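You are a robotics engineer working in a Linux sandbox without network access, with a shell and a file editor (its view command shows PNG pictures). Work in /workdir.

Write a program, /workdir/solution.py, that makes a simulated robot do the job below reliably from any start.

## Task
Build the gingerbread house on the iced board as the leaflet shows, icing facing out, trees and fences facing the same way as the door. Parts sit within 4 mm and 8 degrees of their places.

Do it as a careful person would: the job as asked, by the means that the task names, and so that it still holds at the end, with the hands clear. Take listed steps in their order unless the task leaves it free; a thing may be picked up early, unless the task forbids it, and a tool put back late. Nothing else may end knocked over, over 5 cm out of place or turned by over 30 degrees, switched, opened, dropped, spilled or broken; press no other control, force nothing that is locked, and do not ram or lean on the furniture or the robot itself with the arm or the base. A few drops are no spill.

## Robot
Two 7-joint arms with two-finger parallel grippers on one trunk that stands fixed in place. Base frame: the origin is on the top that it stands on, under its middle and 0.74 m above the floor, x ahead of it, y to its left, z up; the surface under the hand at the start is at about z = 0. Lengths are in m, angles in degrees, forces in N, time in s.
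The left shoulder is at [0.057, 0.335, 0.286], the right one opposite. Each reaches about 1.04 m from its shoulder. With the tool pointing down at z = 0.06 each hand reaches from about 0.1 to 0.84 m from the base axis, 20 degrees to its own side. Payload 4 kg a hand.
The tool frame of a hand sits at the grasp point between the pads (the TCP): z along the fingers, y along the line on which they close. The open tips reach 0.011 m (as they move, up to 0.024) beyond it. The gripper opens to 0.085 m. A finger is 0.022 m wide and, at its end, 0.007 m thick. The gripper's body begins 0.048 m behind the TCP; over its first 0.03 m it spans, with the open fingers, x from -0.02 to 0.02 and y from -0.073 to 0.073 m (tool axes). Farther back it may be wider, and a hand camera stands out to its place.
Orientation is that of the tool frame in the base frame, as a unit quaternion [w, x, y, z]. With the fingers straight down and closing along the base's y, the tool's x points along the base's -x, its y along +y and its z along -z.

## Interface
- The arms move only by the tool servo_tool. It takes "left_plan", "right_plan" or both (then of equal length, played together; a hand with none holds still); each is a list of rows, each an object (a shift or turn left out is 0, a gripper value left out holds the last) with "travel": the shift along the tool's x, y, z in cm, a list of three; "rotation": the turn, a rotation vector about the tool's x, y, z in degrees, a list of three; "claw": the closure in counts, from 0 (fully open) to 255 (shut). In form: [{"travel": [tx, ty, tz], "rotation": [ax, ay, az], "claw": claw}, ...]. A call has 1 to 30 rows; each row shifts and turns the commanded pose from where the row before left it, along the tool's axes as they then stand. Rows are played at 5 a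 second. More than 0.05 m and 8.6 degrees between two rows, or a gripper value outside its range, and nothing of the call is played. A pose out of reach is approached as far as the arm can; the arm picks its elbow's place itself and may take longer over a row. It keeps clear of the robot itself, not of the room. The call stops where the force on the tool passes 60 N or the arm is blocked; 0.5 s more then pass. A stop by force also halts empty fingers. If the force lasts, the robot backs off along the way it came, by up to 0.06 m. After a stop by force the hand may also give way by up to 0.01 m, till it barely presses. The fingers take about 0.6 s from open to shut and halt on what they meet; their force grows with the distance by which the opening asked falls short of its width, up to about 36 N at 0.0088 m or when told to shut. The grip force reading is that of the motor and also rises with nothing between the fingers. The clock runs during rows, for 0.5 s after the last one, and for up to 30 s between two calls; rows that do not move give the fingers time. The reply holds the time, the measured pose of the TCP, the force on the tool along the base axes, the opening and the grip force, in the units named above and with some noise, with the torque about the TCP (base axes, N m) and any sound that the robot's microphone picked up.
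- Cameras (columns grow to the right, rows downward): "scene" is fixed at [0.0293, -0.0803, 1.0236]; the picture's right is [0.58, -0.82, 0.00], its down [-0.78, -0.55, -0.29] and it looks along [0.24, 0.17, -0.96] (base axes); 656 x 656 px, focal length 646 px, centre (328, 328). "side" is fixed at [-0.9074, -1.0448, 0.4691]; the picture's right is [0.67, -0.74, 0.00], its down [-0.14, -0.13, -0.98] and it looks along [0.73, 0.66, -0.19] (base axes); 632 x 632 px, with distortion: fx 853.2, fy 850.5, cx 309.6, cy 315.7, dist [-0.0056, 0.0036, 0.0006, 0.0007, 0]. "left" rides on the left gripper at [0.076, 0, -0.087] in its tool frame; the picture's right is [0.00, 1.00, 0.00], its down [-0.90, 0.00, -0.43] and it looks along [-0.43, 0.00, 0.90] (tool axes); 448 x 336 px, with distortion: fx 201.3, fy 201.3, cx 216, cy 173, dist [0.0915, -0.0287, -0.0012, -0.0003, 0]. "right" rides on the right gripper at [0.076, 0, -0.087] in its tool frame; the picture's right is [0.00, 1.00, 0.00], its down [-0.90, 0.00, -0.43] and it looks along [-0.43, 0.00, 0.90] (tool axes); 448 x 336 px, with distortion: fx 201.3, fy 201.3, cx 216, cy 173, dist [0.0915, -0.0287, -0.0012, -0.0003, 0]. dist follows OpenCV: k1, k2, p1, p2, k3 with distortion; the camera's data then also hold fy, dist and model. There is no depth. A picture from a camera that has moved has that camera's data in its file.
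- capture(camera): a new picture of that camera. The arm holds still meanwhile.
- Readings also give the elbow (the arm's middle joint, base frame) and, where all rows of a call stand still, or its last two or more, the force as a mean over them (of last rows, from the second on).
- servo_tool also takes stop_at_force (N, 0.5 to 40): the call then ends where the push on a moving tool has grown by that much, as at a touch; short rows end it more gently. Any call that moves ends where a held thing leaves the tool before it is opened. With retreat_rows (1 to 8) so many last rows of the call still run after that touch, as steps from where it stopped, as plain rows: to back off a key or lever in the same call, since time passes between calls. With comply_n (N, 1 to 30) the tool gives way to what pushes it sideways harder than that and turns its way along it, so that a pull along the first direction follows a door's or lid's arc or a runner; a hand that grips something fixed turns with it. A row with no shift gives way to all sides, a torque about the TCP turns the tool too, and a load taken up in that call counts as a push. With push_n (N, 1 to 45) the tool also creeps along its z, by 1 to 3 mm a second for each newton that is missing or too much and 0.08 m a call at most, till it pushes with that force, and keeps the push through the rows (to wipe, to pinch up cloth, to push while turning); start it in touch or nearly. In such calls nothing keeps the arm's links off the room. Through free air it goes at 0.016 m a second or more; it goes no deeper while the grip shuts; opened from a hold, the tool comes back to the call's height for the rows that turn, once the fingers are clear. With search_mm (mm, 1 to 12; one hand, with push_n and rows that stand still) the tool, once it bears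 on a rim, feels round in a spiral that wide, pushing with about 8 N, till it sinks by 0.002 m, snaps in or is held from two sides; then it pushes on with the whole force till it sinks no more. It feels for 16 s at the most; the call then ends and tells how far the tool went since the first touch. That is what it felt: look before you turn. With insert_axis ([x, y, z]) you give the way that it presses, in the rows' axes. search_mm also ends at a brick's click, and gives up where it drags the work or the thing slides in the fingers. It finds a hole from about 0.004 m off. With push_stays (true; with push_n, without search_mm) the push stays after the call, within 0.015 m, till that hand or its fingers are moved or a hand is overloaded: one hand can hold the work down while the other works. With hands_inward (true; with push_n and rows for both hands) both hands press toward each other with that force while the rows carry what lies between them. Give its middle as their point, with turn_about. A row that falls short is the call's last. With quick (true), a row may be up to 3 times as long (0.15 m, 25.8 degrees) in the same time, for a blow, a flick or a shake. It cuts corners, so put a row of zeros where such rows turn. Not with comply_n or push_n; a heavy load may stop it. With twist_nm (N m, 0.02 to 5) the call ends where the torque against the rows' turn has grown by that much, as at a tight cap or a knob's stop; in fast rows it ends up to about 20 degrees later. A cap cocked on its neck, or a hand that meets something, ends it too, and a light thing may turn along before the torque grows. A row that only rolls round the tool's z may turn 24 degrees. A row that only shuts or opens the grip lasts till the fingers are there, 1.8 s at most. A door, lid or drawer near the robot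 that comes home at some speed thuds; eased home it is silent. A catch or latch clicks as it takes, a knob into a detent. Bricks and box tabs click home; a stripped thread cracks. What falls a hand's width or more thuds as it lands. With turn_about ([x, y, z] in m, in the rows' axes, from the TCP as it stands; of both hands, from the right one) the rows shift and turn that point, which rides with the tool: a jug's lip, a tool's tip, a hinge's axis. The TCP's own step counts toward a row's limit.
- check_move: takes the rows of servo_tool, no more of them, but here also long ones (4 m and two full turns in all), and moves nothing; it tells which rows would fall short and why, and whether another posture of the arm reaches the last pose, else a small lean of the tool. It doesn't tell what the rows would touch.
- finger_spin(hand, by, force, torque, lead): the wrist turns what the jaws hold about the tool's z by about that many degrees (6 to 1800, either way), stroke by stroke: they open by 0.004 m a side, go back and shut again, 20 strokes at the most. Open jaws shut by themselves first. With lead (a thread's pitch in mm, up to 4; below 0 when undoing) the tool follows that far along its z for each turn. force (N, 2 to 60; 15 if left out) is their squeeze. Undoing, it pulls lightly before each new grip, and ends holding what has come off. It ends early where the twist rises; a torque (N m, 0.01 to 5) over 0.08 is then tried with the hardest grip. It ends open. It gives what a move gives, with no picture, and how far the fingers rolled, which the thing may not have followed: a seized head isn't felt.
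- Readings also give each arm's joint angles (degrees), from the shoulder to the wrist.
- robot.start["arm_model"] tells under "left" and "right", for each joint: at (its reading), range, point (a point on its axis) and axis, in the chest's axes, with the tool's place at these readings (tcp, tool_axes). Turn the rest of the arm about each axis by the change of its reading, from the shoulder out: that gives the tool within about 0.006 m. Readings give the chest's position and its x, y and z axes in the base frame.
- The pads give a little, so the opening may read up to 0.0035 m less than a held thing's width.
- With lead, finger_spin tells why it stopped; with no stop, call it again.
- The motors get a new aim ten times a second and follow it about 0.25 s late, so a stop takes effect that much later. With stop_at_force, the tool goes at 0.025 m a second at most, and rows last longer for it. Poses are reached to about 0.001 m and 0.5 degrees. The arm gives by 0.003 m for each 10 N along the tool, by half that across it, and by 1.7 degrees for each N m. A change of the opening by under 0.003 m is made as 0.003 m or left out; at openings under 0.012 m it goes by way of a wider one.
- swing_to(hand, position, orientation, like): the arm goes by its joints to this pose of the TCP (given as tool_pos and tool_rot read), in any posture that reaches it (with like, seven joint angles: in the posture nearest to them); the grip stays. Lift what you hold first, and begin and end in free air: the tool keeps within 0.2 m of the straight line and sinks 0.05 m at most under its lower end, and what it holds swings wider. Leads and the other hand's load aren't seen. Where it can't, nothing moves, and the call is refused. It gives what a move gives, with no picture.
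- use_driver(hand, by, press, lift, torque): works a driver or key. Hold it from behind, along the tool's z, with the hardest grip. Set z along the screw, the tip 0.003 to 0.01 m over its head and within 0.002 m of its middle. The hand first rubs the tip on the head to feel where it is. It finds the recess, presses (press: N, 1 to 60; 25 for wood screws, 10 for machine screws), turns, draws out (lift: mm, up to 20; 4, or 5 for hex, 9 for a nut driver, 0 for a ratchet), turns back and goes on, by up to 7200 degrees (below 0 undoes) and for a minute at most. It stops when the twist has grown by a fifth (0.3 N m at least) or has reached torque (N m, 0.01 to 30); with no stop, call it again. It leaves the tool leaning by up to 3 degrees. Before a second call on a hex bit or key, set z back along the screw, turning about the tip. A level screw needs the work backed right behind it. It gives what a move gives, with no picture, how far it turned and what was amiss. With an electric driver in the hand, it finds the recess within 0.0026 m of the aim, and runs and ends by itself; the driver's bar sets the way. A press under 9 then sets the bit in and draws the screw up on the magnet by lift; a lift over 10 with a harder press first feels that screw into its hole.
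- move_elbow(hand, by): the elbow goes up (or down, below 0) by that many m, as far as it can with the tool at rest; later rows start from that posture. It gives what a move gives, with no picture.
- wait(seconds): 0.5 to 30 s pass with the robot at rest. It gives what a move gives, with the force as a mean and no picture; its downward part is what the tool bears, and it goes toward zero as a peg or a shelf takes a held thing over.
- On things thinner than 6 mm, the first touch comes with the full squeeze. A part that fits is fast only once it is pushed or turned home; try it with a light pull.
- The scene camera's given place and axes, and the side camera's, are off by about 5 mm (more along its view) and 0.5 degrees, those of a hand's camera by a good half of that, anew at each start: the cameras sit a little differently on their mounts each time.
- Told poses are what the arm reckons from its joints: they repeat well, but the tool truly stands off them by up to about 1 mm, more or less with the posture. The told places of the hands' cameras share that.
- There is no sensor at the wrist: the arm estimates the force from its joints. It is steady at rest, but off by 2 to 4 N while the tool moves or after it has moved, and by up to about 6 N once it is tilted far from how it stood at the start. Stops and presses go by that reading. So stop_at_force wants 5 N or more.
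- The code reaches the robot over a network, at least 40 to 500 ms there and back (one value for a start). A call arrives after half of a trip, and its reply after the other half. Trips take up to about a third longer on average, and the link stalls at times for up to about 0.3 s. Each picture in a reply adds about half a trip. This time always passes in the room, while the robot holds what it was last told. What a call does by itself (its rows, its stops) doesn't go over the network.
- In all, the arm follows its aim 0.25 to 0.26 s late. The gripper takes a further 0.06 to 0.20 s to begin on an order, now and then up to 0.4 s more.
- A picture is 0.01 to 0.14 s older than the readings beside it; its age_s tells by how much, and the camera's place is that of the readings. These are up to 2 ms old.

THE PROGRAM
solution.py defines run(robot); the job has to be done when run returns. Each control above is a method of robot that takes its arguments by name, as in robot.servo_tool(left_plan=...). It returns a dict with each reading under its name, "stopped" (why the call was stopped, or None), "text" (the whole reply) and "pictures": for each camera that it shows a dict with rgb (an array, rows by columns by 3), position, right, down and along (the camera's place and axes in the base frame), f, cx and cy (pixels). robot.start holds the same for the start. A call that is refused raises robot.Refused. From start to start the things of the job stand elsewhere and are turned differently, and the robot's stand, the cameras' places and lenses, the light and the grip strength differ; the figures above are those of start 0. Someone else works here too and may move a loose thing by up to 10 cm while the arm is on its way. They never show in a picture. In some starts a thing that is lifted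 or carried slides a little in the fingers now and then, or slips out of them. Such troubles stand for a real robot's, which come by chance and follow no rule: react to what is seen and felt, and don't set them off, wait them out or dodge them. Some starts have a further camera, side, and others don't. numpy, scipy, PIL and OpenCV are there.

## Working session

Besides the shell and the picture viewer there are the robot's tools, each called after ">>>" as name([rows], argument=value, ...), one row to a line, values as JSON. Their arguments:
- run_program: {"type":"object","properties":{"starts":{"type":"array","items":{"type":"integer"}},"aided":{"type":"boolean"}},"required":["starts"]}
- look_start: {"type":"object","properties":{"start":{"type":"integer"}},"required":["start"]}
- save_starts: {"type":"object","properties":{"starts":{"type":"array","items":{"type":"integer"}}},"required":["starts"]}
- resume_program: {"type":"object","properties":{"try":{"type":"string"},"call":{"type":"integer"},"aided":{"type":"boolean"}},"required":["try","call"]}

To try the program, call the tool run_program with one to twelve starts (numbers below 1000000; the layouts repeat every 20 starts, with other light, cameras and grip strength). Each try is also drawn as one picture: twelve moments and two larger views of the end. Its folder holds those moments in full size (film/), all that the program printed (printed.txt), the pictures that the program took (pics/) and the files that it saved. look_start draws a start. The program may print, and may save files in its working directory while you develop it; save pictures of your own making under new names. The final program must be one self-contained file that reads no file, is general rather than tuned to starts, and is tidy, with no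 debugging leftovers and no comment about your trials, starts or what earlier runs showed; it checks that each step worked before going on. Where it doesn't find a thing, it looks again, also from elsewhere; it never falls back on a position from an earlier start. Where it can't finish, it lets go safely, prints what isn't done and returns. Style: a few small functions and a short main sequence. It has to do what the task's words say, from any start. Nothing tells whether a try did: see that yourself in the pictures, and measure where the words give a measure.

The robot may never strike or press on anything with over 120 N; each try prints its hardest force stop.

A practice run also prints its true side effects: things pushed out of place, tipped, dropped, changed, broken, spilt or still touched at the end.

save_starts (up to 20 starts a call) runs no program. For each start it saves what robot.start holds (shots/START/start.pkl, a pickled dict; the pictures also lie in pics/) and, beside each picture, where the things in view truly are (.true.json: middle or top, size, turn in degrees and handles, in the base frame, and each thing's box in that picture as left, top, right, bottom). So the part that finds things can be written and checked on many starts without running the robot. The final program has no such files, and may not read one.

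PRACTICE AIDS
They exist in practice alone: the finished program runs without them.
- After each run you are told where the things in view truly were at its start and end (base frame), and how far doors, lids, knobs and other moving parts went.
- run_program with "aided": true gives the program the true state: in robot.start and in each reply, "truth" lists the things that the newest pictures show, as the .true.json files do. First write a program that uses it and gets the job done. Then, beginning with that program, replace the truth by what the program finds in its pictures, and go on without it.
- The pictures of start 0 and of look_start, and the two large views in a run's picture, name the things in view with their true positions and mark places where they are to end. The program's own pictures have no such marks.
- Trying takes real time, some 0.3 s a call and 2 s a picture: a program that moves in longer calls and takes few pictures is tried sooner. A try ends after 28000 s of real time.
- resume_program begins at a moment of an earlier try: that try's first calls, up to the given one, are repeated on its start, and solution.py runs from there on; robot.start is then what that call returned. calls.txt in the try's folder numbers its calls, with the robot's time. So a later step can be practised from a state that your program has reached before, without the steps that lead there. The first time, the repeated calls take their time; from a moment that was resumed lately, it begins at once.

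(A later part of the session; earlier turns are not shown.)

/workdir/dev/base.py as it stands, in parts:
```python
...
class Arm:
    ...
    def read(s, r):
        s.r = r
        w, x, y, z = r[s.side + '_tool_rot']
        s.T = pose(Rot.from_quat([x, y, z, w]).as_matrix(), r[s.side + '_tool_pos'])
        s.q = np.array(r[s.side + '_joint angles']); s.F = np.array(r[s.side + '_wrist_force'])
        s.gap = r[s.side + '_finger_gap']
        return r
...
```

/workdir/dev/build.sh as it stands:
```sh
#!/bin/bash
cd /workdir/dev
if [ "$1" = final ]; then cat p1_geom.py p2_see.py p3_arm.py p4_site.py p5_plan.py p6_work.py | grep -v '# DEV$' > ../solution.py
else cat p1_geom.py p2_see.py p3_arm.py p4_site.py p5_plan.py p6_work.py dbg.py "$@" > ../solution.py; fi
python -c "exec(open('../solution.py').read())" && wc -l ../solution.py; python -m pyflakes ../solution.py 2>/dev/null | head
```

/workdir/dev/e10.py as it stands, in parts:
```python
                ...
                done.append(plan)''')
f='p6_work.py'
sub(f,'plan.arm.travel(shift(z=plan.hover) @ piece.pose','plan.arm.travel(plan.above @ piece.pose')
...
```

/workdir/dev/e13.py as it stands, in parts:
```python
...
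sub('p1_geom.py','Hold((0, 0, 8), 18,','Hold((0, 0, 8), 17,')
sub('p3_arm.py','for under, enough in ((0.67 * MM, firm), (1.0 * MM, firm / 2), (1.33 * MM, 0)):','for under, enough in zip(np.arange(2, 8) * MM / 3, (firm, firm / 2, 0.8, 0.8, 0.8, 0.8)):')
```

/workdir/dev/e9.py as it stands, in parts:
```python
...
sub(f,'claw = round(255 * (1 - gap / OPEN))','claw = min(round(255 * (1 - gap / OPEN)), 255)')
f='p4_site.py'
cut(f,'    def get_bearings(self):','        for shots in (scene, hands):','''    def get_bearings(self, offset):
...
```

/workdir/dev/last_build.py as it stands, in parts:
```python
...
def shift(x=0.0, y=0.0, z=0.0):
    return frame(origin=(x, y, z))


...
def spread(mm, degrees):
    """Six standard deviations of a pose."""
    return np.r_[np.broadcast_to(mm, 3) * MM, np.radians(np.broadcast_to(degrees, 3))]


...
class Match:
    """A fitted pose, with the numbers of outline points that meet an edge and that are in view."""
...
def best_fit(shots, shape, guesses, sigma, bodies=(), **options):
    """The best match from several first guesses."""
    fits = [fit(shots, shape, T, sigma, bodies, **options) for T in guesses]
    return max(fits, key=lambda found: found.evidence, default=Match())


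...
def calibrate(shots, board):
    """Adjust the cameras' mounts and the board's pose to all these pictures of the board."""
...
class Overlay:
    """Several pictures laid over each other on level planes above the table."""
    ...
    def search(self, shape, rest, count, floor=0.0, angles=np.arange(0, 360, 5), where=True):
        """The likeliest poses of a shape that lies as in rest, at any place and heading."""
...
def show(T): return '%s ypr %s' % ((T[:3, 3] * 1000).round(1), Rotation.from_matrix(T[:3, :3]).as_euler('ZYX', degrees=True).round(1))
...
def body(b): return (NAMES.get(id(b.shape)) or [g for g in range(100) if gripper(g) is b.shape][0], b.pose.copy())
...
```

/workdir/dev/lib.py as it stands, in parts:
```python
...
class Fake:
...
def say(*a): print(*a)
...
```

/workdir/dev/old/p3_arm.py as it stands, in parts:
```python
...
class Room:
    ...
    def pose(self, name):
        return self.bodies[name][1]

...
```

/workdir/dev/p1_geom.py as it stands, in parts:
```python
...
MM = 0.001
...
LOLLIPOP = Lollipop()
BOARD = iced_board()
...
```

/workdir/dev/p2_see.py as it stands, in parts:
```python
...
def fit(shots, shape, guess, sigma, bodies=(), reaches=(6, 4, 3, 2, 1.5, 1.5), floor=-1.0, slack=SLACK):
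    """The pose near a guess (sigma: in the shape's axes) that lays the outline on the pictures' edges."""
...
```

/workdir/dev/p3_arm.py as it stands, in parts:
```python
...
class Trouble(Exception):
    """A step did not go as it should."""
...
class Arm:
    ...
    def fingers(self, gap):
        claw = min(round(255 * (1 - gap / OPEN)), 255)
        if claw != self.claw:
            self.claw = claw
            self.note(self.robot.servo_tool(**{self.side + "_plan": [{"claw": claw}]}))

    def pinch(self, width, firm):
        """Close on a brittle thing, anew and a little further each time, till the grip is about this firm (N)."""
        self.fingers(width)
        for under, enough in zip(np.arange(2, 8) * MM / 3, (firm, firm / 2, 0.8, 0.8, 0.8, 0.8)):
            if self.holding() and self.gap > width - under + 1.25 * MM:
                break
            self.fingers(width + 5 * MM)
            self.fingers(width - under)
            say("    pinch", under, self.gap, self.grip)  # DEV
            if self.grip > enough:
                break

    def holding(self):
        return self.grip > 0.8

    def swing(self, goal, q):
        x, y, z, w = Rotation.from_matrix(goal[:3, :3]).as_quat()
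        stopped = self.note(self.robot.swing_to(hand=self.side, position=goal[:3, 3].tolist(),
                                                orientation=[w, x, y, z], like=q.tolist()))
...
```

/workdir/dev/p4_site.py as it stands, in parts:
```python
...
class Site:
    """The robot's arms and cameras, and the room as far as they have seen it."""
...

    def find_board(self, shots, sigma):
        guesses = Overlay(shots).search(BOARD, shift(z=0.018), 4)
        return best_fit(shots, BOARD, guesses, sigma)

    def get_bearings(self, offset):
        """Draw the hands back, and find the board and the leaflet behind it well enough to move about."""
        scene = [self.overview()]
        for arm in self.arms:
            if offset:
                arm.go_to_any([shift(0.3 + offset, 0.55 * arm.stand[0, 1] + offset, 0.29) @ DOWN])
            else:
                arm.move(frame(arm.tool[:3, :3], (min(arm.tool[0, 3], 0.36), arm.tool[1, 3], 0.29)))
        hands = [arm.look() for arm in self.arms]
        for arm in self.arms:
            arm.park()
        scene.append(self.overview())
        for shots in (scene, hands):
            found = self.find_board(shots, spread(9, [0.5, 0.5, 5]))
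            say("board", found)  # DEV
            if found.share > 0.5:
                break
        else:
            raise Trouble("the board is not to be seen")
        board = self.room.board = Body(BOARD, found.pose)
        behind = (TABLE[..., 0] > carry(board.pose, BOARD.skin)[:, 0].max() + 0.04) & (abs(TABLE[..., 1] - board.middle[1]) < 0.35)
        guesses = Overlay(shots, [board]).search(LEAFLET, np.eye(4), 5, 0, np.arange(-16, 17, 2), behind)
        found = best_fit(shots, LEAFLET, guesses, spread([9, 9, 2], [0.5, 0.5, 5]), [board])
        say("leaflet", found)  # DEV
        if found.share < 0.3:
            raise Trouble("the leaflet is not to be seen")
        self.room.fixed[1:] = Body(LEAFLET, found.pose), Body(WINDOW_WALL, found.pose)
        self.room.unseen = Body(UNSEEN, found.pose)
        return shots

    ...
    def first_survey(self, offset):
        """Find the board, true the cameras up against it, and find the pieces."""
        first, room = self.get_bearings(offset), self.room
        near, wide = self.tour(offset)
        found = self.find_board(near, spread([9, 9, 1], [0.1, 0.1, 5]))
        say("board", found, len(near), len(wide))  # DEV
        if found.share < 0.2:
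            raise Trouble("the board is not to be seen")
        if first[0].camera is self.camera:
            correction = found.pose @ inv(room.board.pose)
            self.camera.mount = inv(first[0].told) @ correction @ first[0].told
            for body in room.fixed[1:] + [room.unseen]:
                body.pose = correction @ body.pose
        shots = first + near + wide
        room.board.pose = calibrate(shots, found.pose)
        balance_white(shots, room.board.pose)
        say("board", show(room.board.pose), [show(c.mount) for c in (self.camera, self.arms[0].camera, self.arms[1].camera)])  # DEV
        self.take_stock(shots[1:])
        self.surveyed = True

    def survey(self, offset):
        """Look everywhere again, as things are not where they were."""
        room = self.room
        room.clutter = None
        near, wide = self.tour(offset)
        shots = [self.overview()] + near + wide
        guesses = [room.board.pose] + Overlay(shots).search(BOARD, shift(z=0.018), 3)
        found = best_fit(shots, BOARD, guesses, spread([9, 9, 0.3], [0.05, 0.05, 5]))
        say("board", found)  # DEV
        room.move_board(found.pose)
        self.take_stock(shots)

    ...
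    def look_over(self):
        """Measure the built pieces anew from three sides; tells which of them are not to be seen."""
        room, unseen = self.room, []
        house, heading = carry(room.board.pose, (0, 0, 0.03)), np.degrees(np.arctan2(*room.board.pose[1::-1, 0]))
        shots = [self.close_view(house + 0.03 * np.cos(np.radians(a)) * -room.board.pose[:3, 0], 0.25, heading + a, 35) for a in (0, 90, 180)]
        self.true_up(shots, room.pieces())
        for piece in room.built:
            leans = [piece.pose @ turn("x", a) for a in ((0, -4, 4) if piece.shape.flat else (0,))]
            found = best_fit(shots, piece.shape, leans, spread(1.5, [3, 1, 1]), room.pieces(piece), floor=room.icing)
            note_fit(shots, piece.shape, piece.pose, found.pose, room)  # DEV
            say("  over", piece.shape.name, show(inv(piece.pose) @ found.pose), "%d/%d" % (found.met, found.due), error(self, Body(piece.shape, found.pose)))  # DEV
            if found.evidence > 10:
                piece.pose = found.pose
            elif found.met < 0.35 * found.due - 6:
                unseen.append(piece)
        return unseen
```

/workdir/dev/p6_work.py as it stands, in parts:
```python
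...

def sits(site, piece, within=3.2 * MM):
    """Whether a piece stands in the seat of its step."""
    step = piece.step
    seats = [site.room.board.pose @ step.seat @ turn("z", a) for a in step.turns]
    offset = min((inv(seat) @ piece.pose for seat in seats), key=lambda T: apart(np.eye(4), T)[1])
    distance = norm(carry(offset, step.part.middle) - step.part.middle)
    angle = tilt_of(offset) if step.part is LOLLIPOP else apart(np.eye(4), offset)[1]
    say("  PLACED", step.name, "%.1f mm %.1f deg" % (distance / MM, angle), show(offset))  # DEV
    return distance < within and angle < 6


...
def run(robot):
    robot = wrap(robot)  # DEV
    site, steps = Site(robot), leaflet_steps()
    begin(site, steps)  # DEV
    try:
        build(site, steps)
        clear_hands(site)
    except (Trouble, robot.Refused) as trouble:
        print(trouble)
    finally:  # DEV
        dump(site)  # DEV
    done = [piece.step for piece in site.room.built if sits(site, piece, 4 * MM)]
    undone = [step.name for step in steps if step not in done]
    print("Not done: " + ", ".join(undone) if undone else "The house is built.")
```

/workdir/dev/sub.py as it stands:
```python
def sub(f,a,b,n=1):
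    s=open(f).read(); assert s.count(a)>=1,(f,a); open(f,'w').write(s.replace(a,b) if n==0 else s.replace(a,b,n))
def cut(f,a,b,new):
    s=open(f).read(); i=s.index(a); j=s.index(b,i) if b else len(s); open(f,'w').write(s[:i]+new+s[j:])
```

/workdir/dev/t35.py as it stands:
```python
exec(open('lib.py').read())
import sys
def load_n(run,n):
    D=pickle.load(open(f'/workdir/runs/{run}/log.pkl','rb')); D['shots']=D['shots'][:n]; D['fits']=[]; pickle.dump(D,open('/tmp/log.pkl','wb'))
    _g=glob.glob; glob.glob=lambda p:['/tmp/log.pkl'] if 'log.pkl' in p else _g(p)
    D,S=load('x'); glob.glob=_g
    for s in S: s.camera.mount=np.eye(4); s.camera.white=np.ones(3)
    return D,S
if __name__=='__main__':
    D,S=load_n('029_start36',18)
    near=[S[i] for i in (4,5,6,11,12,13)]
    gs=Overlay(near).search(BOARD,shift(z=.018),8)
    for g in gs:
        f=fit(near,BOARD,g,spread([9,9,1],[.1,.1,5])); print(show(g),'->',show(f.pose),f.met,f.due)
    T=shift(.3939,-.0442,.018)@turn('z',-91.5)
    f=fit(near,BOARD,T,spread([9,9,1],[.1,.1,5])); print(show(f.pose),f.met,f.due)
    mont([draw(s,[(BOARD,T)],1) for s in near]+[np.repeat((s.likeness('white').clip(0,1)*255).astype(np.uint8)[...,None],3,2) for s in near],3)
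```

View /workdir/v/a.png

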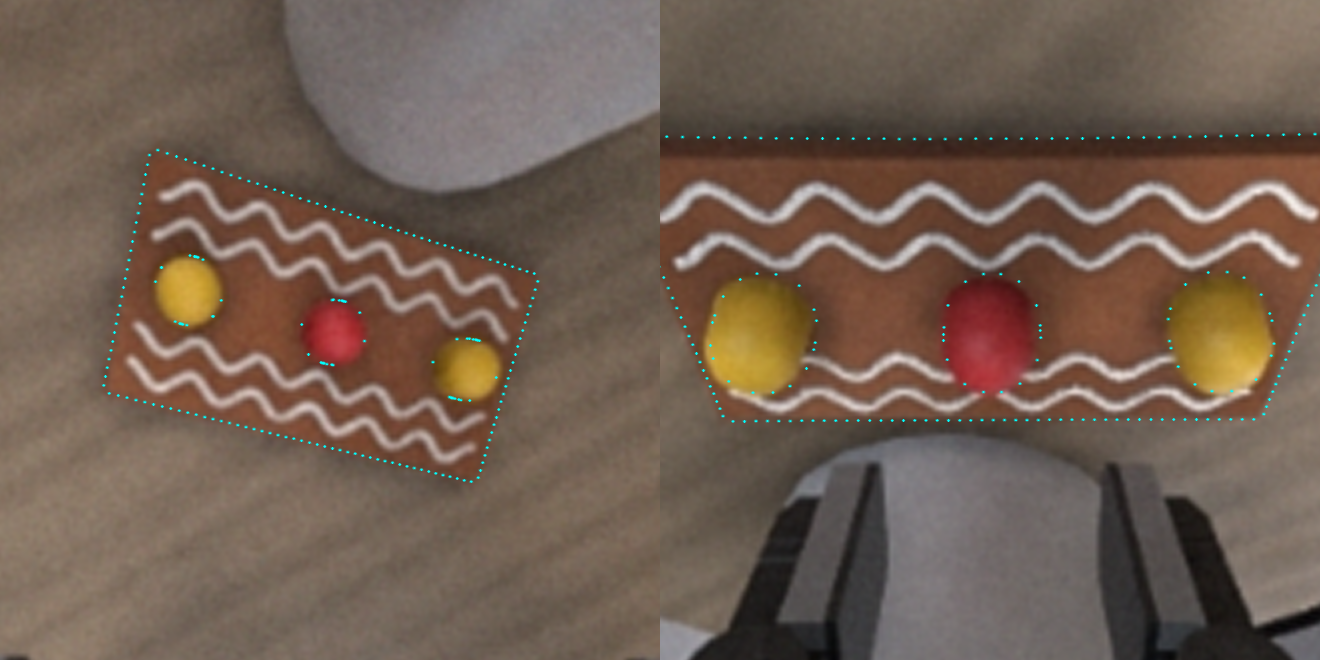

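```bash
cd /workdir/runs/029_start34; grep -n 'STEP lollipop' say.txt; awk '/STEP lollipop/{f=1} f' say.txt | grep -v 'found\|  board' | cut -c1-200 | head -90; cat printed.txt
```

```text
285: 869 #474 p117 STEP lollipop
 869 #474 p117 STEP lollipop
 959 #515 p132 board [325.7  30.5  19.1] ypr [-91.6   0.   -0. ] 2683/4462
 973 #519 p133   refit lollipop [-0.1 -0.8 -0.1] ypr [ 0.   0.  -0.1] 66/66 err [0.3 0.8 1. ] tilt 82
 973 #519 p133   plan left cost 0.8 tilt 1 [56.4  0.  21.1] ypr [180. -82. 180.] [ 88.  40.   0.  98.  -0.  43. -82.] [ 79.  39.   0. 100.  -0.  41.  42.]
1024 #528 p134   refit lollipop [0.1 0.9 0.1] ypr [-0.   0.  -0.2] 65/66 err [-0.  -0.5  0.8] tilt 82
1026 #529 p134     [around] [ 0.4 -0.6  0.2] ypr [ 0.1 -0.1  0.1] F=[-0.2, -1.1, -0.1] gap=37.7 grip=0.0
1028 #530 p134     [shut] [ 0.2 -0.4  0.1] ypr [ 0.1 -0.1  0.1] F=[-1.0, -1.3, -0.1] gap=21.6 grip=28.4
1029 #531 p134     [lifted] [-0.1  0.2 -0.3] ypr [0.1 0.  0.1] F=[-1.4, -0.1, -0.5] gap=21.6 grip=28.6
1031 #532 p134   !! left stopped in row 5 (left hand): the held thing left the tool; the commanded pose is now the measured one []
1031 #532 p134 TROUBLE the left arm was stopped: stopped in row 5 (left hand): the held thing left the tool; the commanded pose is now the measured one
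1107 #574 p149 board [325.6  30.6  19.1] ypr [-91.6   0.    0. ] 2928/4754
1122 #578 p150   refit lollipop [-0.2  0.1  0.1] ypr [-0.   0.  -0.1] 66/66 err [0.2 1.2 0.4] tilt 82
1122 #578 p150   plan left cost 6.3 tilt 37 [37.   0.  57.3] ypr [180. -45. 180.] [ 64.  53. -12.  87. -24.  63. 135.] [86. 49. 11. 89. 22. 78. 33.]
1158 #587 p151   refit lollipop [-0.4 -0.4 -0.2] ypr [-0.   0.   0.1] 66/66 err [-0.2  0.8  0.7] tilt 82
1161 #588 p151     [around] [-0.   0.6  0.4] ypr [-0.2 -0.1  0. ] F=[-2.5, -0.7, 0.4] gap=38.4 grip=0.0
1163 #589 p151     [shut] [ 0.5 -0.1  0.4] ypr [ 0.2 -0.1 -0.2] F=[-3.3, -0.8, -0.1] gap=22.1 grip=28.1
1164 #590 p151     [lifted] [ 0.6  0.1 -0. ] ypr [ 0.2 -0.1 -0.2] F=[-3.8, -1.1, -1.0] gap=22.1 grip=28.2
1175 #593 p151     [entry] [ 0.4 -0.1  0.4] ypr [0.1 0.1 0.1] F=[-1.4, 1.0, 2.8] gap=22.1 grip=28.0
1181 #595 p151   watch doubt 1.07 [ 0.12 -0.19  0.14] [ 21.  11.  16. 129. -31.  51.  35.]
1181 #597 p153   regard lollipop [ 0.5 -1.2  0.5] ypr [ 0.  -0.1 -1.5] 74/83 err [-0.5 -0.8 -0.1] tilt 2
1181 #597 p153     at [ 1.6 -1.1 39.9] ypr [-0.2 -0.1 -1.5] F [-1.4, 1.0, 2.8] grip 28.0
1183 #600 p155   regard lollipop [-0.4 -0.8  0.2] ypr [-0.1  0.1 -1. ] 56/78 err [-0.9 -0.2  0.7] tilt 0
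1183 #600 p155     at [-0.6 -0.1 17.7] ypr [-0.2  0.2 -0.8] F [-1.5, -0.2, 2.1] grip 28.3
1187 #604 p155     [poised] [ 0.6  0.8 -0.4] ypr [-0.1 -0.2 -0.2] F=[-1.7, 0.8, 2.6] gap=22.1 grip=27.9
1188 #605 p155   !! left stopped in row 4 (left hand): the force on the tool changed by as much as was asked; the commanded pose now lies on the row's line, as far along as the tool got []
1188 #605 p155     [in] [ 0.  0. -0.] ypr [ 0.  0. -0.] F=[-2.0, 1.3, 3.8] gap=22.1 grip=27.9
1188 #607 p157   regard lollipop [ 0.5  0.1 -0. ] ypr [-0.  -0.8  0.1] 56/71 err [-0.1 -0.8  1. ] tilt 1
1188 #607 p157     at [ 0.6 -0.3 12. ] ypr [ 0.2 -0.8  0.2] F [-2.0, 1.3, 3.8] grip 27.9
1188 #607 p157   MISSED
1190 #610 p159   regard lollipop [-1.3 -0.1  0. ] ypr [-0.1  0.9 -0.4] 58/78 err [-1.  -1.2  1.4] tilt 1
1190 #610 p159     at [-0.9 -0.  18.5] ypr [-0.4  0.8 -0.3] F [-1.9, 0.4, 3.5] grip 27.9
1191 #611 p159     [poised] [-0.1  0.6 -0. ] ypr [ 0.2 -0.1  0.5] F=[-2.2, -0.1, 2.8] gap=22.1 grip=28.6
1193 #612 p159   !! left stopped in row 4 (left hand): the force on the tool changed by as much as was asked; the commanded pose now lies on the row's line, as far along as the tool got []
1193 #612 p159     [in] [-0. -0.  0.] ypr [-0.  0.  0.] F=[-1.6, -0.8, 2.3] gap=22.1 grip=28.2
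1193 #614 p161   regard lollipop [1.1 0.2 0.4] ypr [-0.  -0.5  0.5] 58/71 err [-0.8 -0.8  1.1] tilt 1
1193 #614 p161     at [-0.1  0.6 12.1] ypr [-0.4 -0.4  0.3] F [-1.6, -0.8, 2.3] grip 28.2
1193 #614 p161   MISSED
1195 #617 p163   regard lollipop [-0.5 -0.1 -0.2] ypr [-0.1  0.2 -0.1] 61/78 err [-1.  -0.8  1.3] tilt 1
1195 #617 p163     at [ 0.3 -0.4 18.3] ypr [ 0.2 -0.2  0.1] F [-1.2, 0.5, 2.7] grip 28.6
1196 #618 p163     [poised] [-0.1 -0.1 -0.2] ypr [-0.1 -0.2 -0.2] F=[-1.1, -0.8, 2.7] gap=22.1 grip=27.9
1198 #619 p163   !! left stopped in row 3 (left hand): the force on the tool changed by as much as was asked; the commanded pose now lies on the row's line, as far along as the tool got []
1198 #619 p163     [in] [0. 0. 0.] ypr [-0.  0. -0.] F=[-1.5, -0.1, 3.5] gap=22.1 grip=28.5
1198 #621 p165   regard lollipop [0.7 0.1 0.1] ypr [ 0.  -0.5  0.3] 56/69 err [-1.  -0.8  1.1] tilt 1
1198 #621 p165     at [ 0.6 -0.1 12.1] ypr [ 0.2 -0.6  0.4] F [-1.5, -0.1, 3.5] grip 28.5
1198 #621 p165   MISSED
1199 #624 p167   regard lollipop [-1.   0.  -0.2] ypr [-0.1  0.7 -0.1] 68/79 err [-0.3 -0.9  1.5] tilt 1
1199 #624 p167     at [-0.3 -0.1 18.4] ypr [0.1 0.7 0.1] F [-1.6, 0.2, 1.7] grip 28.0
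1203 #628 p167     [poised] [-0.6 -0.2  0.5] ypr [-0.2  0.3  0.1] F=[-1.1, 0.2, 2.3] gap=22.1 grip=28.7
1205 #629 p167   !! left stopped in row 4 (left hand): the force on the tool changed by as much as was asked; the commanded pose now lies on the row's line, as far along as the tool got []
1205 #629 p167     [in] [0. 0. 0.] ypr [0. 0. 0.] F=[-1.3, 1.1, 2.3] gap=22.1 grip=27.8
1205 #631 p169   regard lollipop [0.1 0.  0.2] ypr [-0.  -0.2 -0.1] 59/72 err [-0.9 -1.4  1.4] tilt 1
1205 #631 p169     at [ 1.6  0.1 12.4] ypr [ 0.1 -0.  -0.2] F [-1.3, 1.1, 2.3] grip 27.8
1205 #631 p169   MISSED
1206 #634 p171   regard lollipop [-0.3 -0.2 -0.2] ypr [-0.1  0.6 -0.4] 57/78 err [-0.8 -1.7  0.8] tilt 1
1206 #634 p171     at [-1.  -0.2 17.8] ypr [-0.2  0.4 -0.3] F [-3.3, -0.4, 2.5] grip 28.4
1210 #638 p171     [poised] [ 0.2 -0.8 -0.3] ypr [ 0.3  0.2 -0. ] F=[-2.6, 0.4, 2.2] gap=22.1 grip=28.0
1212 #639 p171     [in] [ 0.6 -0.4  0.3] ypr [0.2 0.1 0. ] F=[-0.8, -0.2, 2.1] gap=22.1 grip=28.2
1212 #641 p173   regard lollipop [0.5 0.1 0.1] ypr [-0.1 -0.6  0.4] 48/59 err [-0.4 -0.8  0.5] tilt 1
1212 #641 p173     at [-0.3 -0.1  7.4] ypr [-0.2 -0.4  0.5] F [-0.8, -0.2, 2.1] grip 28.2
1213 #642 p173     [seated] [-0.2 -0.5 -0.6] ypr [0.  0.1 0.1] F=[-2.3, 1.0, 5.7] gap=22.1 grip=28.3
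1213 #644 p175   regard lollipop [ 0.1 -0.1 -0.2] ypr [-0.1 -0.3 -0.2] 38/45 err [-0.3 -1.1  1.3] tilt 1
1213 #644 p175     at [-0.3 -0.7  1.2] ypr [-0.2 -0.8  0.1] F [-2.3, 1.0, 5.7] grip 28.3
1216 #648 p177   regard lollipop [ 0.2 -0.5 -0.2] ypr [ 0.  -0.2 -0.5] 69/92 err [ 0.  -2.1  2.1] tilt 1
1216 #648 p177   PLACED lollipop 1.5 mm 1.0 deg [-0.  -1.1  1. ] ypr [-0.2 -1.  -0.3]
1216 #648 p177   TRUE ga[0 1 1]/0 ga[0 1 1]/0 wa[-1  0  0]/0 wa[-1  1  0]/0 ro[0 2 0]/40 ro[0 0 0]/40 ch[0 0 0]/0 tr[-1 -1  0]/0 tr[ 0 -1  0]/0 lo[0 0 0]/1
1216 #648 p177 STEP left fence
1236 #655 p178   refit fence [ 1.5 -0.6 -0. ] ypr [-0.5 -0.  -0. ] 49/55 err [1.3 1.6 0.1] tilt 0
1236 #655 p178   face False icing 0.78 red 0.00 seen 0.60
1236 #655 p178   plan left cost 8.9 tilt 8 [-7.2 -0.  48.3] ypr [  0.   8. 180.] [68. 54.  2. 61.  2. 72. 23.] [ 52.  29. -14. 118.  17.  47.  13.]
1272 #665 p179   refit fence [-0.1 -0.2  0. ] ypr [ 0.5  0.  -0. ] 53/58 err [0.5 1.  0.2] tilt 0
1275 #666 p179     [around] [-0.3 -0.2  0.7] ypr [-0.1 -0.1 -0. ] F=[-1.0, 0.2, 2.1] gap=23.3 grip=0.0
1278 #669 p179     pinch 0.0006666666666666666 0.0067 3.0
1280 #671 p179     pinch 0.001 0.0067 3.2
1280 #671 p179     [shut] [-0.3 -0.3  0.7] ypr [-0.1 -0.1 -0. ] F=[-0.9, 0.1, 2.1] gap=6.7 grip=3.2
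1281 #672 p179     [lifted] [-0.3 -0.   0.3] ypr [-0.1  0.  -0. ] F=[-0.1, 1.0, 0.8] gap=6.7 grip=3.6
1288 #675 p179     [entry] [-0.1  0.1  0.5] ypr [ 0.1 -0.  -0.1] F=[-1.3, -0.2, 1.8] gap=6.7 grip=3.4
1303 #679 p179   watch doubt 1.21 [0.13 0.04 0.1 ] [  46.   63.  -22.   48.   -6.   94. -128.]
1303 #681 p181   regard fence [ 1.5 -0.4  2.6] ypr [0.  0.2 0. ] 81/83 err [-0.6 -1.   1.7] tilt 5
1303 #681 p181     at [-0.3 -0.6 42.6] ypr [-0.1  5.2 -0.1] F [-1.3, -0.2, 1.8] grip 3.4
1305 #684 p183   regard fence [ 0.2 -0.1 -0.3] ypr [ 0.  -0.5  0. ] 76/78 err [-0.1 -0.1  1.4] tilt 5
1305 #684 p183     at [-2.   0.  19.2] ypr [-0.2  4.7 -0.1] F [-2.5, -0.2, 0.6] grip 3.6
1309 #688 p183     [poised] [ 0.1  0.7 -0.1] ypr [ 0.2  0.4 -0. ] F=[-1.5, -0.7, -0.2] gap=6.7 grip=3.5
1311 #689 p183     [in] [-0.   0.2  0.4] ypr [-0.   0.2  0.1] F=[-0.3, -0.3, 0.3] gap=7.2 grip=3.8
1311 #691 p185   regard fence [0.4 0.2 0.5] ypr [0.  0.2 0. ] 45/46 err [-0.6 -0.8  2.4] tilt 1
1311 #691 p185     at [ 0.  -0.5  6.2] ypr [0.  0.  0.1] F [-0.3, -0.3, 0.3] grip 3.8
1313 #692 p185     [seated] [-0.2 -0.3 -0.4] ypr [0.1 0.1 0. ] F=[-1.4, -0.7, 2.7] gap=6.7 grip=3.3
1313 #694 p187   regard fence [-0.1  0.2 -0.2] ypr [ 0.  -0.1 -0. ] 39/40 err [-0.1 -0.5  2.2] tilt 0
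1313 #694 p187     at [-0.1 -0.   0.9] ypr [-0.1 -0.1  0. ] F [-1.4, -0.7, 2.7] grip 3.3
1316 #698 p189   regard fence [-0.1 -0.4 -0.5] ypr [ 0.1 -0.1  0.5] 97/98 err [-0.6 -0.4  1.6] tilt 0
1316 #698 p189   PLACED left fence 0.6 mm 0.5 deg [-0.2 -0.2  0.4] ypr [ 0.1 -0.1  0.5]
 100 #45 p18   MISSING lollipop [np.float64(0.21), np.float64(0.25), np.float64(0.19), np.float64(0.22), np.fl
lollipop: no lollipop is to be found
1031 #532 p134   !! left stopped in row 5 (left hand): the held thing left the tool; the commanded pose is now
lollipop: the left arm was stopped: stopped in row 5 (left hand): the held thing left the tool; the commanded pose is now the measured one
1188 #605 p155   !! left stopped in row 4 (left hand): the force on the tool changed by as much as was asked; 
1193 #612 p159   !! left stopped in row 4 (left hand): the force on the tool changed by as much as was asked; 
1198 #619 p163   !! left stopped in row 3 (left hand): the force on the tool changed by as much as was asked; 
1205 #629 p167   !! left stopped in row 4 (left hand): the force on the tool changed by as much as was asked; 
1460 #765 p204 cpu 216
Not done: left wall
```

```bash
cd /workdir/runs; for r in 029_start34 029_start33 029_start35 029_start24; do echo $r; grep '  over' $r/say.txt | tail -12 | cut -c16-150 | sed 's/  */ /g'; done; awk '/STEP lollipop/{f=1} /STEP left fence/{f=0} f' 029_start33/say.txt | grep -v 'found\|  board' | cut -c1-170 | tail -12
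```

```text
029_start34
 over gable [-0.7 0.5 0.3] ypr [0.1 0.2 0.3] 21/23 err [0.2 0.7 0.2] tilt 0
 over gable [ 0.4 -0.2 -0.1] ypr [-0.2 0.2 -0.1] 25/29 err [-0.4 0.4 -0.2] tilt 0
 over wall [-1. 1.5 2. ] ypr [ 0.1 0.1 -4.5] 35/70 err [ 1.6 -3.8 3.1] tilt 0
 over wall [ 0. -0. 0.] ypr [-0. 0. 0.] 0/0 err [ 0.3 0.9 -0.3] tilt 0
 over roof slab [-0. 0.1 0.2] ypr [ 0.2 -0.2 -0.7] 94/152 err [0.3 0.3 0.9] tilt 40
 over roof slab [ 0.5 -0.8 -0.2] ypr [-0.2 -0.1 -0.3] 84/128 err [ 0.4 0.1 -0.4] tilt 40
 over chimney [ 0.4 0. -0.1] ypr [ 0.6 0.3 -0.6] 60/104 err [-0.4 1.3 1.3] tilt 0
 over tree [-0.3 -0.1 0. ] ypr [ 0.9 0. -0.2] 107/134 err [ 0.7 0.7 -0. ] tilt 0
 over tree [0.3 0.4 0.1] ypr [-0.7 -0. 0.4] 124/150 err [-0.1 0.2 -0.6] tilt 0
 over lollipop [ 0.2 0.1 -0.6] ypr [-0. 1. -0.5] 85/93 err [1.1 0.1 1.4] tilt 0
 over fence [-0.2 0. 0.1] ypr [-0. -0.1 0.1] 141/148 err [0.4 0.9 1.8] tilt 0
 over fence [ 0.9 -0.4 1.1] ypr [-0.1 0.1 -0.9] 146/150 err [0.5 1.2 1.6] tilt 0
029_start33
 over gable [-0. 1.1 0.3] ypr [0.1 0.2 0.8] 21/22 err [ 1.3 -1.1 -0.4] tilt 0
 over gable [ 0. -0.1 0.1] ypr [-0. 0. 0.3] 21/23 err [-0.2 -1.2 -0.5] tilt 0
 over wall [-0.2 1.3 -1.1] ypr [-0.3 0.1 -0.5] 57/70 err [ 0.8 -2.2 -1.2] tilt 0
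 over wall [ 0. -0. 0.] ypr [-0. 0. 0.] 0/0 err [ 0.2 -0.9 -0.1] tilt 0
 over roof slab [-0.4 -0.9 0.2] ypr [0.3 0.5 0.3] 100/149 err [ 0.6 -0.9 -0.6] tilt 40
 over roof slab [-0.1 -0.8 -0.9] ypr [-0. 0.2 -0.3] 87/132 err [ 0.9 -0.9 -1.5] tilt 40
 over chimney [0.6 1.5 0.1] ypr [0.4 0.2 2.7] 66/107 err [ 0.6 -0.1 0.3] tilt 0
 over tree [-0.7 0.5 0.5] ypr [0.2 0.1 0.2] 110/135 err [ 0.7 -0.8 -0.7] tilt 0
 over tree [ 0.1 1. -0.2] ypr [0.7 0.1 0.7] 145/169 err [ 1.3 -1.1 -0.9] tilt 0
 over lollipop [0. 0.3 0. ] ypr [-0. -0.4 -0.1] 99/105 err [ 0.7 -1.2 1. ] tilt 6
 over fence [0.3 0.2 0.1] ypr [ 0.2 -0.3 0.5] 143/149 err [ 0.9 -1.6 1.2] tilt 0
 over fence [0. 0.9 0.1] ypr [ 0.2 -0.9 1.4] 140/145 err [ 0.6 -0.8 1.3] tilt 0
029_start35
 over gable [ 0.1 0.4 -0.1] ypr [-0. 0.3 0.4] 22/26 err [ 0.4 0.4 -0.9] tilt 0
 over gable [-0.4 0.3 -0.4] ypr [-0.1 -0. 0.3] 26/28 err [ 0.1 0.2 -1.1] tilt 0
 over wall [-0.2 -0.3 -1.4] ypr [-0.2 -0.3 -1.9] 44/71 err [ 0.6 -0.5 -1.3] tilt 0
 over wall [0. 0. 0.] ypr [-0. 0. -0.] 0/0 err [-0.3 1. 0.5] tilt 0
 over roof slab [ 0. -0.2 0.8] ypr [-0.3 0.1 -0.2] 93/143 err [0.3 1. 0.4] tilt 40
 over roof slab [ 0.4 -1.1 -0.5] ypr [ 0.3 0. -0.3] 88/131 err [ 0.3 0. -0.5] tilt 40
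 over chimney [0.5 0.6 0.2] ypr [0.2 0. 1.2] 66/108 err [-0.4 1.3 0.8] tilt 0
 over tree [-0. 0.7 0.3] ypr [-1.1 -0.2 0.2] 115/138 err [ 0.4 0.3 -0.6] tilt 0
 over tree [ 0.5 0.5 -0.2] ypr [-0.3 -0.4 0.3] 142/166 err [ 0. 0.9 -0.4] tilt 0
 over lollipop [-0.5 -0.1 0.4] ypr [ 0. 0.9 -0. ] 76/85 err [0.9 0.1 0.5] tilt 0
 over fence [-0.3 0.7 0.5] ypr [-0.2 0.3 0.8] 147/151 err [-0.1 0.8 1.2] tilt 0
 over fence [-0.3 -0. 0.3] ypr [ 0.3 0.2 -0.2] 147/150 err [0. 0.7 1.4] tilt 0
029_start24
 over gable [ 0.1 -0. -0.6] ypr [ 0. 0.1 -0.4] 21/22 err [-0.2 -2.1 -1.9] tilt 0
 over gable [ 0.7 -0.1 0.1] ypr [0.1 0. 0.1] 30/32 err [-0.7 -1.3 -1.1] tilt 0
 over wall [0. 0. 0.] ypr [-0. 0. 0.] 0/0 err [-1.1 -1.6 -0.1] tilt 0
 over wall [ 0. -0. 0.] ypr [-0. 0. 0.] 0/0 err [-0.8 -1.9 -0.1] tilt 0
 over roof slab [0.1 0.5 0.7] ypr [0.1 0. 1.2] 117/155 err [-0.4 -1.8 -0. ] tilt 40
 over roof slab [ 0.2 0.2 -0.4] ypr [ 0.3 0.1 -0.8] 87/129 err [-0.5 -1.3 -0.2] tilt 40
 over chimney [-0.7 -0.7 -0.7] ypr [-0.2 0.3 -2.4] 58/98 err [-0.8 -2. 0.1] tilt 0
 over tree [ 0. 0.1 -0.1] ypr [ 0.3 -0.2 0.1] 161/198 err [-0.4 -1.6 -0.9] tilt 0
 over tree [0.1 0.5 0.5] ypr [ 0.8 -0.1 -0.1] 125/147 err [-0.4 -1. -0.8] tilt 0
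 over lollipop [0.7 0.1 0.2] ypr [ 0. -0.4 0.2] 91/99 err [-0.7 -2. 0.2] tilt 0
 over fence [-0.1 0.1 0.1] ypr [-0.1 0. 0.2] 139/144 err [-0.9 -2. 1.3] tilt 0
 over fence [-0.2 -0.2 0.2] ypr [ 0.1 -0.1 -0.6] 140/143 err [-0.2 -1.3 1.3] tilt 0
1041 #496 p125   regard lollipop [ 0.8 -0.8 -0.2] ypr [ 0.1  0.4 -0.8] 69/81 err [ 3.  -0.6  0.3] tilt 1
1041 #496 p125     at [ 1.3 -1.  18. ] ypr [ 0.3  0.1 -0.8] F [-2.1, 0.0, 0.0] grip 40.7
1045 #500 p125     [poised] [ 0.2 -0.3 -0.9] ypr [-0.1 -0.2 -0.1] F=[0.4, -0.5, 0.9] gap=21.6 grip=41.0
1047 #501 p125     [in] [ 0.3 -0.3  0.3] ypr [-0.2 -0.3 -0.2] F=[-0.8, 0.7, 1.4] gap=21.6 grip=40.9
1047 #503 p127   regard lollipop [-0.3 -0.1  0.2] ypr [ 0.  -0.1  0. ] 47/65 err [ 2.1 -0.2  0.2] tilt 1
1047 #503 p127     at [-0.3 -0.   7.8] ypr [ 0.3 -0.4 -0. ] F [-0.8, 0.7, 1.4] grip 40.9
1049 #504 p127     [seated] [-0.2 -0.1  0.2] ypr [-0.1 -0.3 -0.1] F=[0.0, 0.7, 1.2] gap=21.6 grip=40.7
1049 #506 p129   regard lollipop [-0.5 -0.2 -0.1] ypr [ 0.   0.4 -0.4] 39/51 err [2.2 0.  0. ] tilt 1
1049 #506 p129     at [-0.3 -0.2  0.6] ypr [ 0.2  0.1 -0.3] F [0.0, 0.7, 1.2] grip 40.7
1052 #510 p131   regard lollipop [0.5 0.6 0.1] ypr [ 0.3 -5.4  0.2] 85/95 err [1.4 0.1 1. ] tilt 6
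1052 #510 p131   PLACED lollipop 2.6 mm 5.3 deg [ 0.5 -0.1  0.6] ypr [ 0.4 -5.3 -0.2]
1052 #510 p131   TRUE ga[0 1 1]/0 ga[1 0 1]/0 wa[1 1 0]/0 wa[1 0 0]/0 ro[1 2 0]/40 ro[ 1 -1  0]/40 ch[1 0 0]/0 tr[1 0 0]/0 tr[0 0 0]/0 lo[-1  2  0]/6
```

```bash
cd /workdir/dev; cat sub.py; cat > e14.py <<'E'
from sub import *
cut('p3_arm.py','    def pinch(self, width, firm):','    def holding(self):','''    def pinch(self, width, firm):
        """Close on a brittle thing till the grip is about this firm (N).

        The fingers often stop short, so they close anew a few times. They go beyond a millimetre under the width,
        where the grip leaps, only if they still hold nothing.
        """
        self.fingers(width)
        goes = [(2 / 3, firm)] + [(1, firm / 2)] * 3 + [(1, 1.2)] * 5 + [(4 / 3, 0.8), (5 / 3, 0.8), (2, 0.8)]
        for k, (under, enough) in enumerate(goes):
            if self.holding() and self.gap > width + (1.25 - under) * MM:
                break
            self.fingers(width + (5 + k % 3) * MM)
            self.fingers(width - under * MM)
            say("    pinch", under * MM, self.gap, self.grip)  # DEV
            if self.grip > enough or (under > 1 and self.holding()):
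                break

''')
E
grep -n "self.gap > width" p3_arm.py
```

```text
def sub(f,a,b,n=1):
    s=open(f).read(); assert s.count(a)>=1,(f,a); open(f,'w').write(s.replace(a,b) if n==0 else s.replace(a,b,n))
def cut(f,a,b,new):
    s=open(f).read(); i=s.index(a); j=s.index(b,i) if b else len(s); open(f,'w').write(s[:i]+new+s[j:])
276:            if self.holding() and self.gap > width - under + 1.25 * MM:
```

```bash
cd /workdir/dev; cat > e14.py <<'E'
from sub import *
cut('p3_arm.py','    def pinch(self, width, firm):','    def holding(self):','''    def pinch(self, width, firm):
        """Close on a brittle thing till the grip is about this firm (N).

        The fingers often stop short, so they close anew a few times. More than a millimetre under the width the grip
        leaps, so they go that far only while they hold nothing.
        """
        self.fingers(width)
        goes = [(2 / 3, firm)] + [(1, firm / 2)] * 3 + [(1, 1.2)] * 5 + [(4 / 3, 0.8), (5 / 3, 0.8), (2, 0.8)]
        for k, (under, enough) in enumerate(goes):
            if self.holding() and (under > 1 or self.gap > width + (1.25 - under) * MM):
                break
            self.fingers(width + (5 + k % 3) * MM)
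            self.fingers(width - under * MM)
            say("    pinch", under * MM, self.gap, self.grip)  # DEV
            if self.grip > enough:
                break

''')
cut('p4_site.py','    def find_board(self, shots, sigma):','    def get_bearings','''    def find_board(self, shots, sigma):
        """The board's pose. Each picture judges the guesses by itself, as the cameras may not yet agree."""
        guesses = Overlay(shots).search(BOARD, shift(z=0.018), 4) + [body.pose for body in [self.room.board] if body]
        found = Match()
        for guess in guesses:
            views = [fit([shot], BOARD, guess, sigma) for shot in shots]
            found = max(found, Match(guess, sum(v.met for v in views), sum(v.due for v in views)), key=lambda m: m.evidence)
        if found.met:
            found.pose = fit(shots, BOARD, found.pose, sigma, reaches=(9, 6, 4, 3, 2, 2)).pose
        return found

''')
sub('p4_site.py','''        if found.share < 0.2:
            raise''','''        if found.share < 0.55:
            raise''')
sub('p4_site.py','''        guesses = [room.board.pose] + Overlay(shots).search(BOARD, shift(z=0.018), 3)
        found = best_fit(shots, BOARD, guesses, spread([9, 9, 0.3], [0.05, 0.05, 5]))
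        say("board", found)  # DEV
''','''        found = self.find_board(shots, spread([9, 9, 0.3], [0.05, 0.05, 5]))
        say("board", found)  # DEV
        if found.share < 0.4:
            raise Trouble("the board is not to be seen")
''')
sub('p4_site.py','if found.evidence > 10:','if found.evidence > 10 and piece.shape is not WALL:')
sub('p6_work.py','''    return distance < within and angle < 6
''','''    return distance < within and angle < (3.5 if step.part is LOLLIPOP and within < 4 * MM else 6)
''')
E
python e14.py; cat > t36.py <<'E'
exec(open('t35.py').read().split("if __name__")[0])
site=Site(Fake(0))
for run in ('029_start36','029_start34','022_start2','029_start27','022_start12'):
    D,S=load_n(run,18); near=[S[i] for i in (4,5,6,11,12,13)]
    t=time.process_time()
    f0=site.find_board([S[0],S[3]],spread(9,[.5,.5,5])); f1=site.find_board([S[1],S[2]],spread(9,[.5,.5,5]))
    f=site.find_board(near,spread([9,9,1],[.1,.1,5]))
    print(run,[(show(g.pose),int(g.met),int(g.due)) if g.met else None for g in (f0,f1,f)],'%.1f'%(time.process_time()-t))
    B=calibrate([S[0],S[3]]+S[4:],f.pose); g=fit(near,BOARD,B,spread(1,.2)); print('    ',show(B),g.met,g.due,[show(c.mount) for c in (S[0].camera,S[4].camera,S[11].camera)])
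E
python t36.py
```

```text
029_start36 [('[393.86 -44.23  15.65] ypr [-91.49  -0.05   0.06]', 996, 996), ('[388.26 -47.13  15.71] ypr [-91.32   0.31   0.06]', 996, 996), ('[392.29 -46.71  14.95] ypr [-91.25   0.08  -0.01]', 2810, 2810)] 2.1
     [391.02 -44.32  16.77] ypr [-91.36  -0.01   0.07] 2681.0 2804.0 ['[ 1.09  1.45 -2.14] ypr [-0.11 -0.01 -0.04]', '[ 2.04 -1.25 -4.72] ypr [ 0.05  0.28 -0.2 ]', '[2.13 5.01 2.66] ypr [0.12 0.12 0.05]']
029_start34 [('[320.58  21.88   8.04] ypr [-91.14  -0.02  -0.06]', 948, 948), ('[325.64  28.24  18.6 ] ypr [-91.68   0.44   0.08]', 533, 533), ('[325.31  29.94  19.34] ypr [-91.58  -0.     0.01]', 2823, 2823)] 2.0
     [325.69  29.94  18.85] ypr [-91.51   0.06  -0.  ] 2760.0 2819.0 ['[-1.32  1.57 -9.44] ypr [ 0.37 -0.37 -0.1 ]', '[1.72 0.7  1.17] ypr [0.01 0.27 0.22]', '[2.79 0.39 0.31] ypr [-0.22 -0.09  0.05]']
022_start2 [('[ 235.95 -140.69   14.09] ypr [-97.29   0.01   0.25]', 996, 996), ('[ 229.91 -134.23   14.99] ypr [-97.41  -0.36  -0.08]', 580, 580), ('[ 228.61 -129.62   16.28] ypr [-97.59   0.02   0.02]', 2767, 2767)] 2.2
     [ 228.21 -130.76   17.25] ypr [-97.26   0.05  -0.01] 2764.0 2765.0 ['[-2.83  1.65 -6.54] ypr [ 0.02 -0.22 -0.4 ]', '[ 2.15  0.4  -1.59] ypr [-0.17  0.18 -0.05]', '[ 1.07 -1.45 -3.48] ypr [-0.21  0.49  0.18]']
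029_start27 [('[353.08  24.    30.87] ypr [-88.17  -0.24   0.31]', 996, 996), ('[348.59  28.21  20.43] ypr [-88.3   -0.24   0.28]', 941, 941), ('[350.73  28.98  22.2 ] ypr [-88.34   0.02   0.01]', 2836, 2836)] 2.1
     [349.48  29.09  20.55] ypr [-88.34   0.01  -0.01] 2819.0 2836.0 ['[-0.22 -0.91  7.57] ypr [ 0.24 -0.32 -0.34]', '[ 0.65 -1.06  3.51] ypr [-0.12  0.05  0.01]', '[1.54 2.47 0.67] ypr [0.17 0.08 0.13]']
022_start12 [('[296.45 117.83  18.66] ypr [-84.97   0.18   0.16]', 996, 996), ('[288.26 114.93  17.52] ypr [-84.72   0.22   0.06]', 549, 549), ('[289.48 115.65  18.91] ypr [-84.61  -0.07   0.07]', 2744, 2744)] 2.1
     [290.53 115.22  18.94] ypr [-84.84  -0.03   0.08] 2744.0 2744.0 ['[-1.27  2.17 -2.62] ypr [-0.17  0.07 -0.22]', '[1.17 1.72 3.35] ypr [ 0.14 -0.13  0.2 ]', '[-1.42  2.85 -1.23] ypr [ 0.23 -0.04 -0.24]']
```

```bash
cd /workdir/dev; cat > e15.py <<'E'
from sub import *
sub('p4_site.py','if found.share < 0.55:','if found.share < 0.7:')
sub('p4_site.py','if found.share > 0.5:','if found.share > 0.7:')
sub('p4_site.py','views = [fit([shot], BOARD, guess, sigma) for shot in shots]','views = [fit([shot], BOARD, guess, sigma, built) for shot in shots]')
sub('p4_site.py','found.pose, sigma, reaches=(9','found.pose, sigma, built, reaches=(9')
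sub('p4_site.py','        found = Match()\n','        found, built = Match(), self.room.built\n')
sub('p4_site.py','        if found.share < 0.4:\n            raise Trouble("the board','        if found.share < 0.5:\n            raise Trouble("the board')
sub('p6_work.py','''def sits(site, piece, within=3.2 * MM):
    """Whether a piece stands in the seat of its step."""''','''def sits(site, piece, strictly=True):
    """Whether a piece stands in the seat of its step: strictly, with a margin for errors of measurement."""''')
sub('p6_work.py','''    return distance < within and angle < (3.5 if step.part is LOLLIPOP and within < 4 * MM else 6)
''','''    if strictly:
        return distance < 3.2 * MM and angle < (4 if step.part is LOLLIPOP else 6)
    return distance < 4 * MM and angle < 8
''')
sub('p6_work.py','sits(site, piece, 4 * MM)','sits(site, piece, strictly=False)')
E
python e15.py; ./build.sh
```

```text
1918 ../solution.py
```

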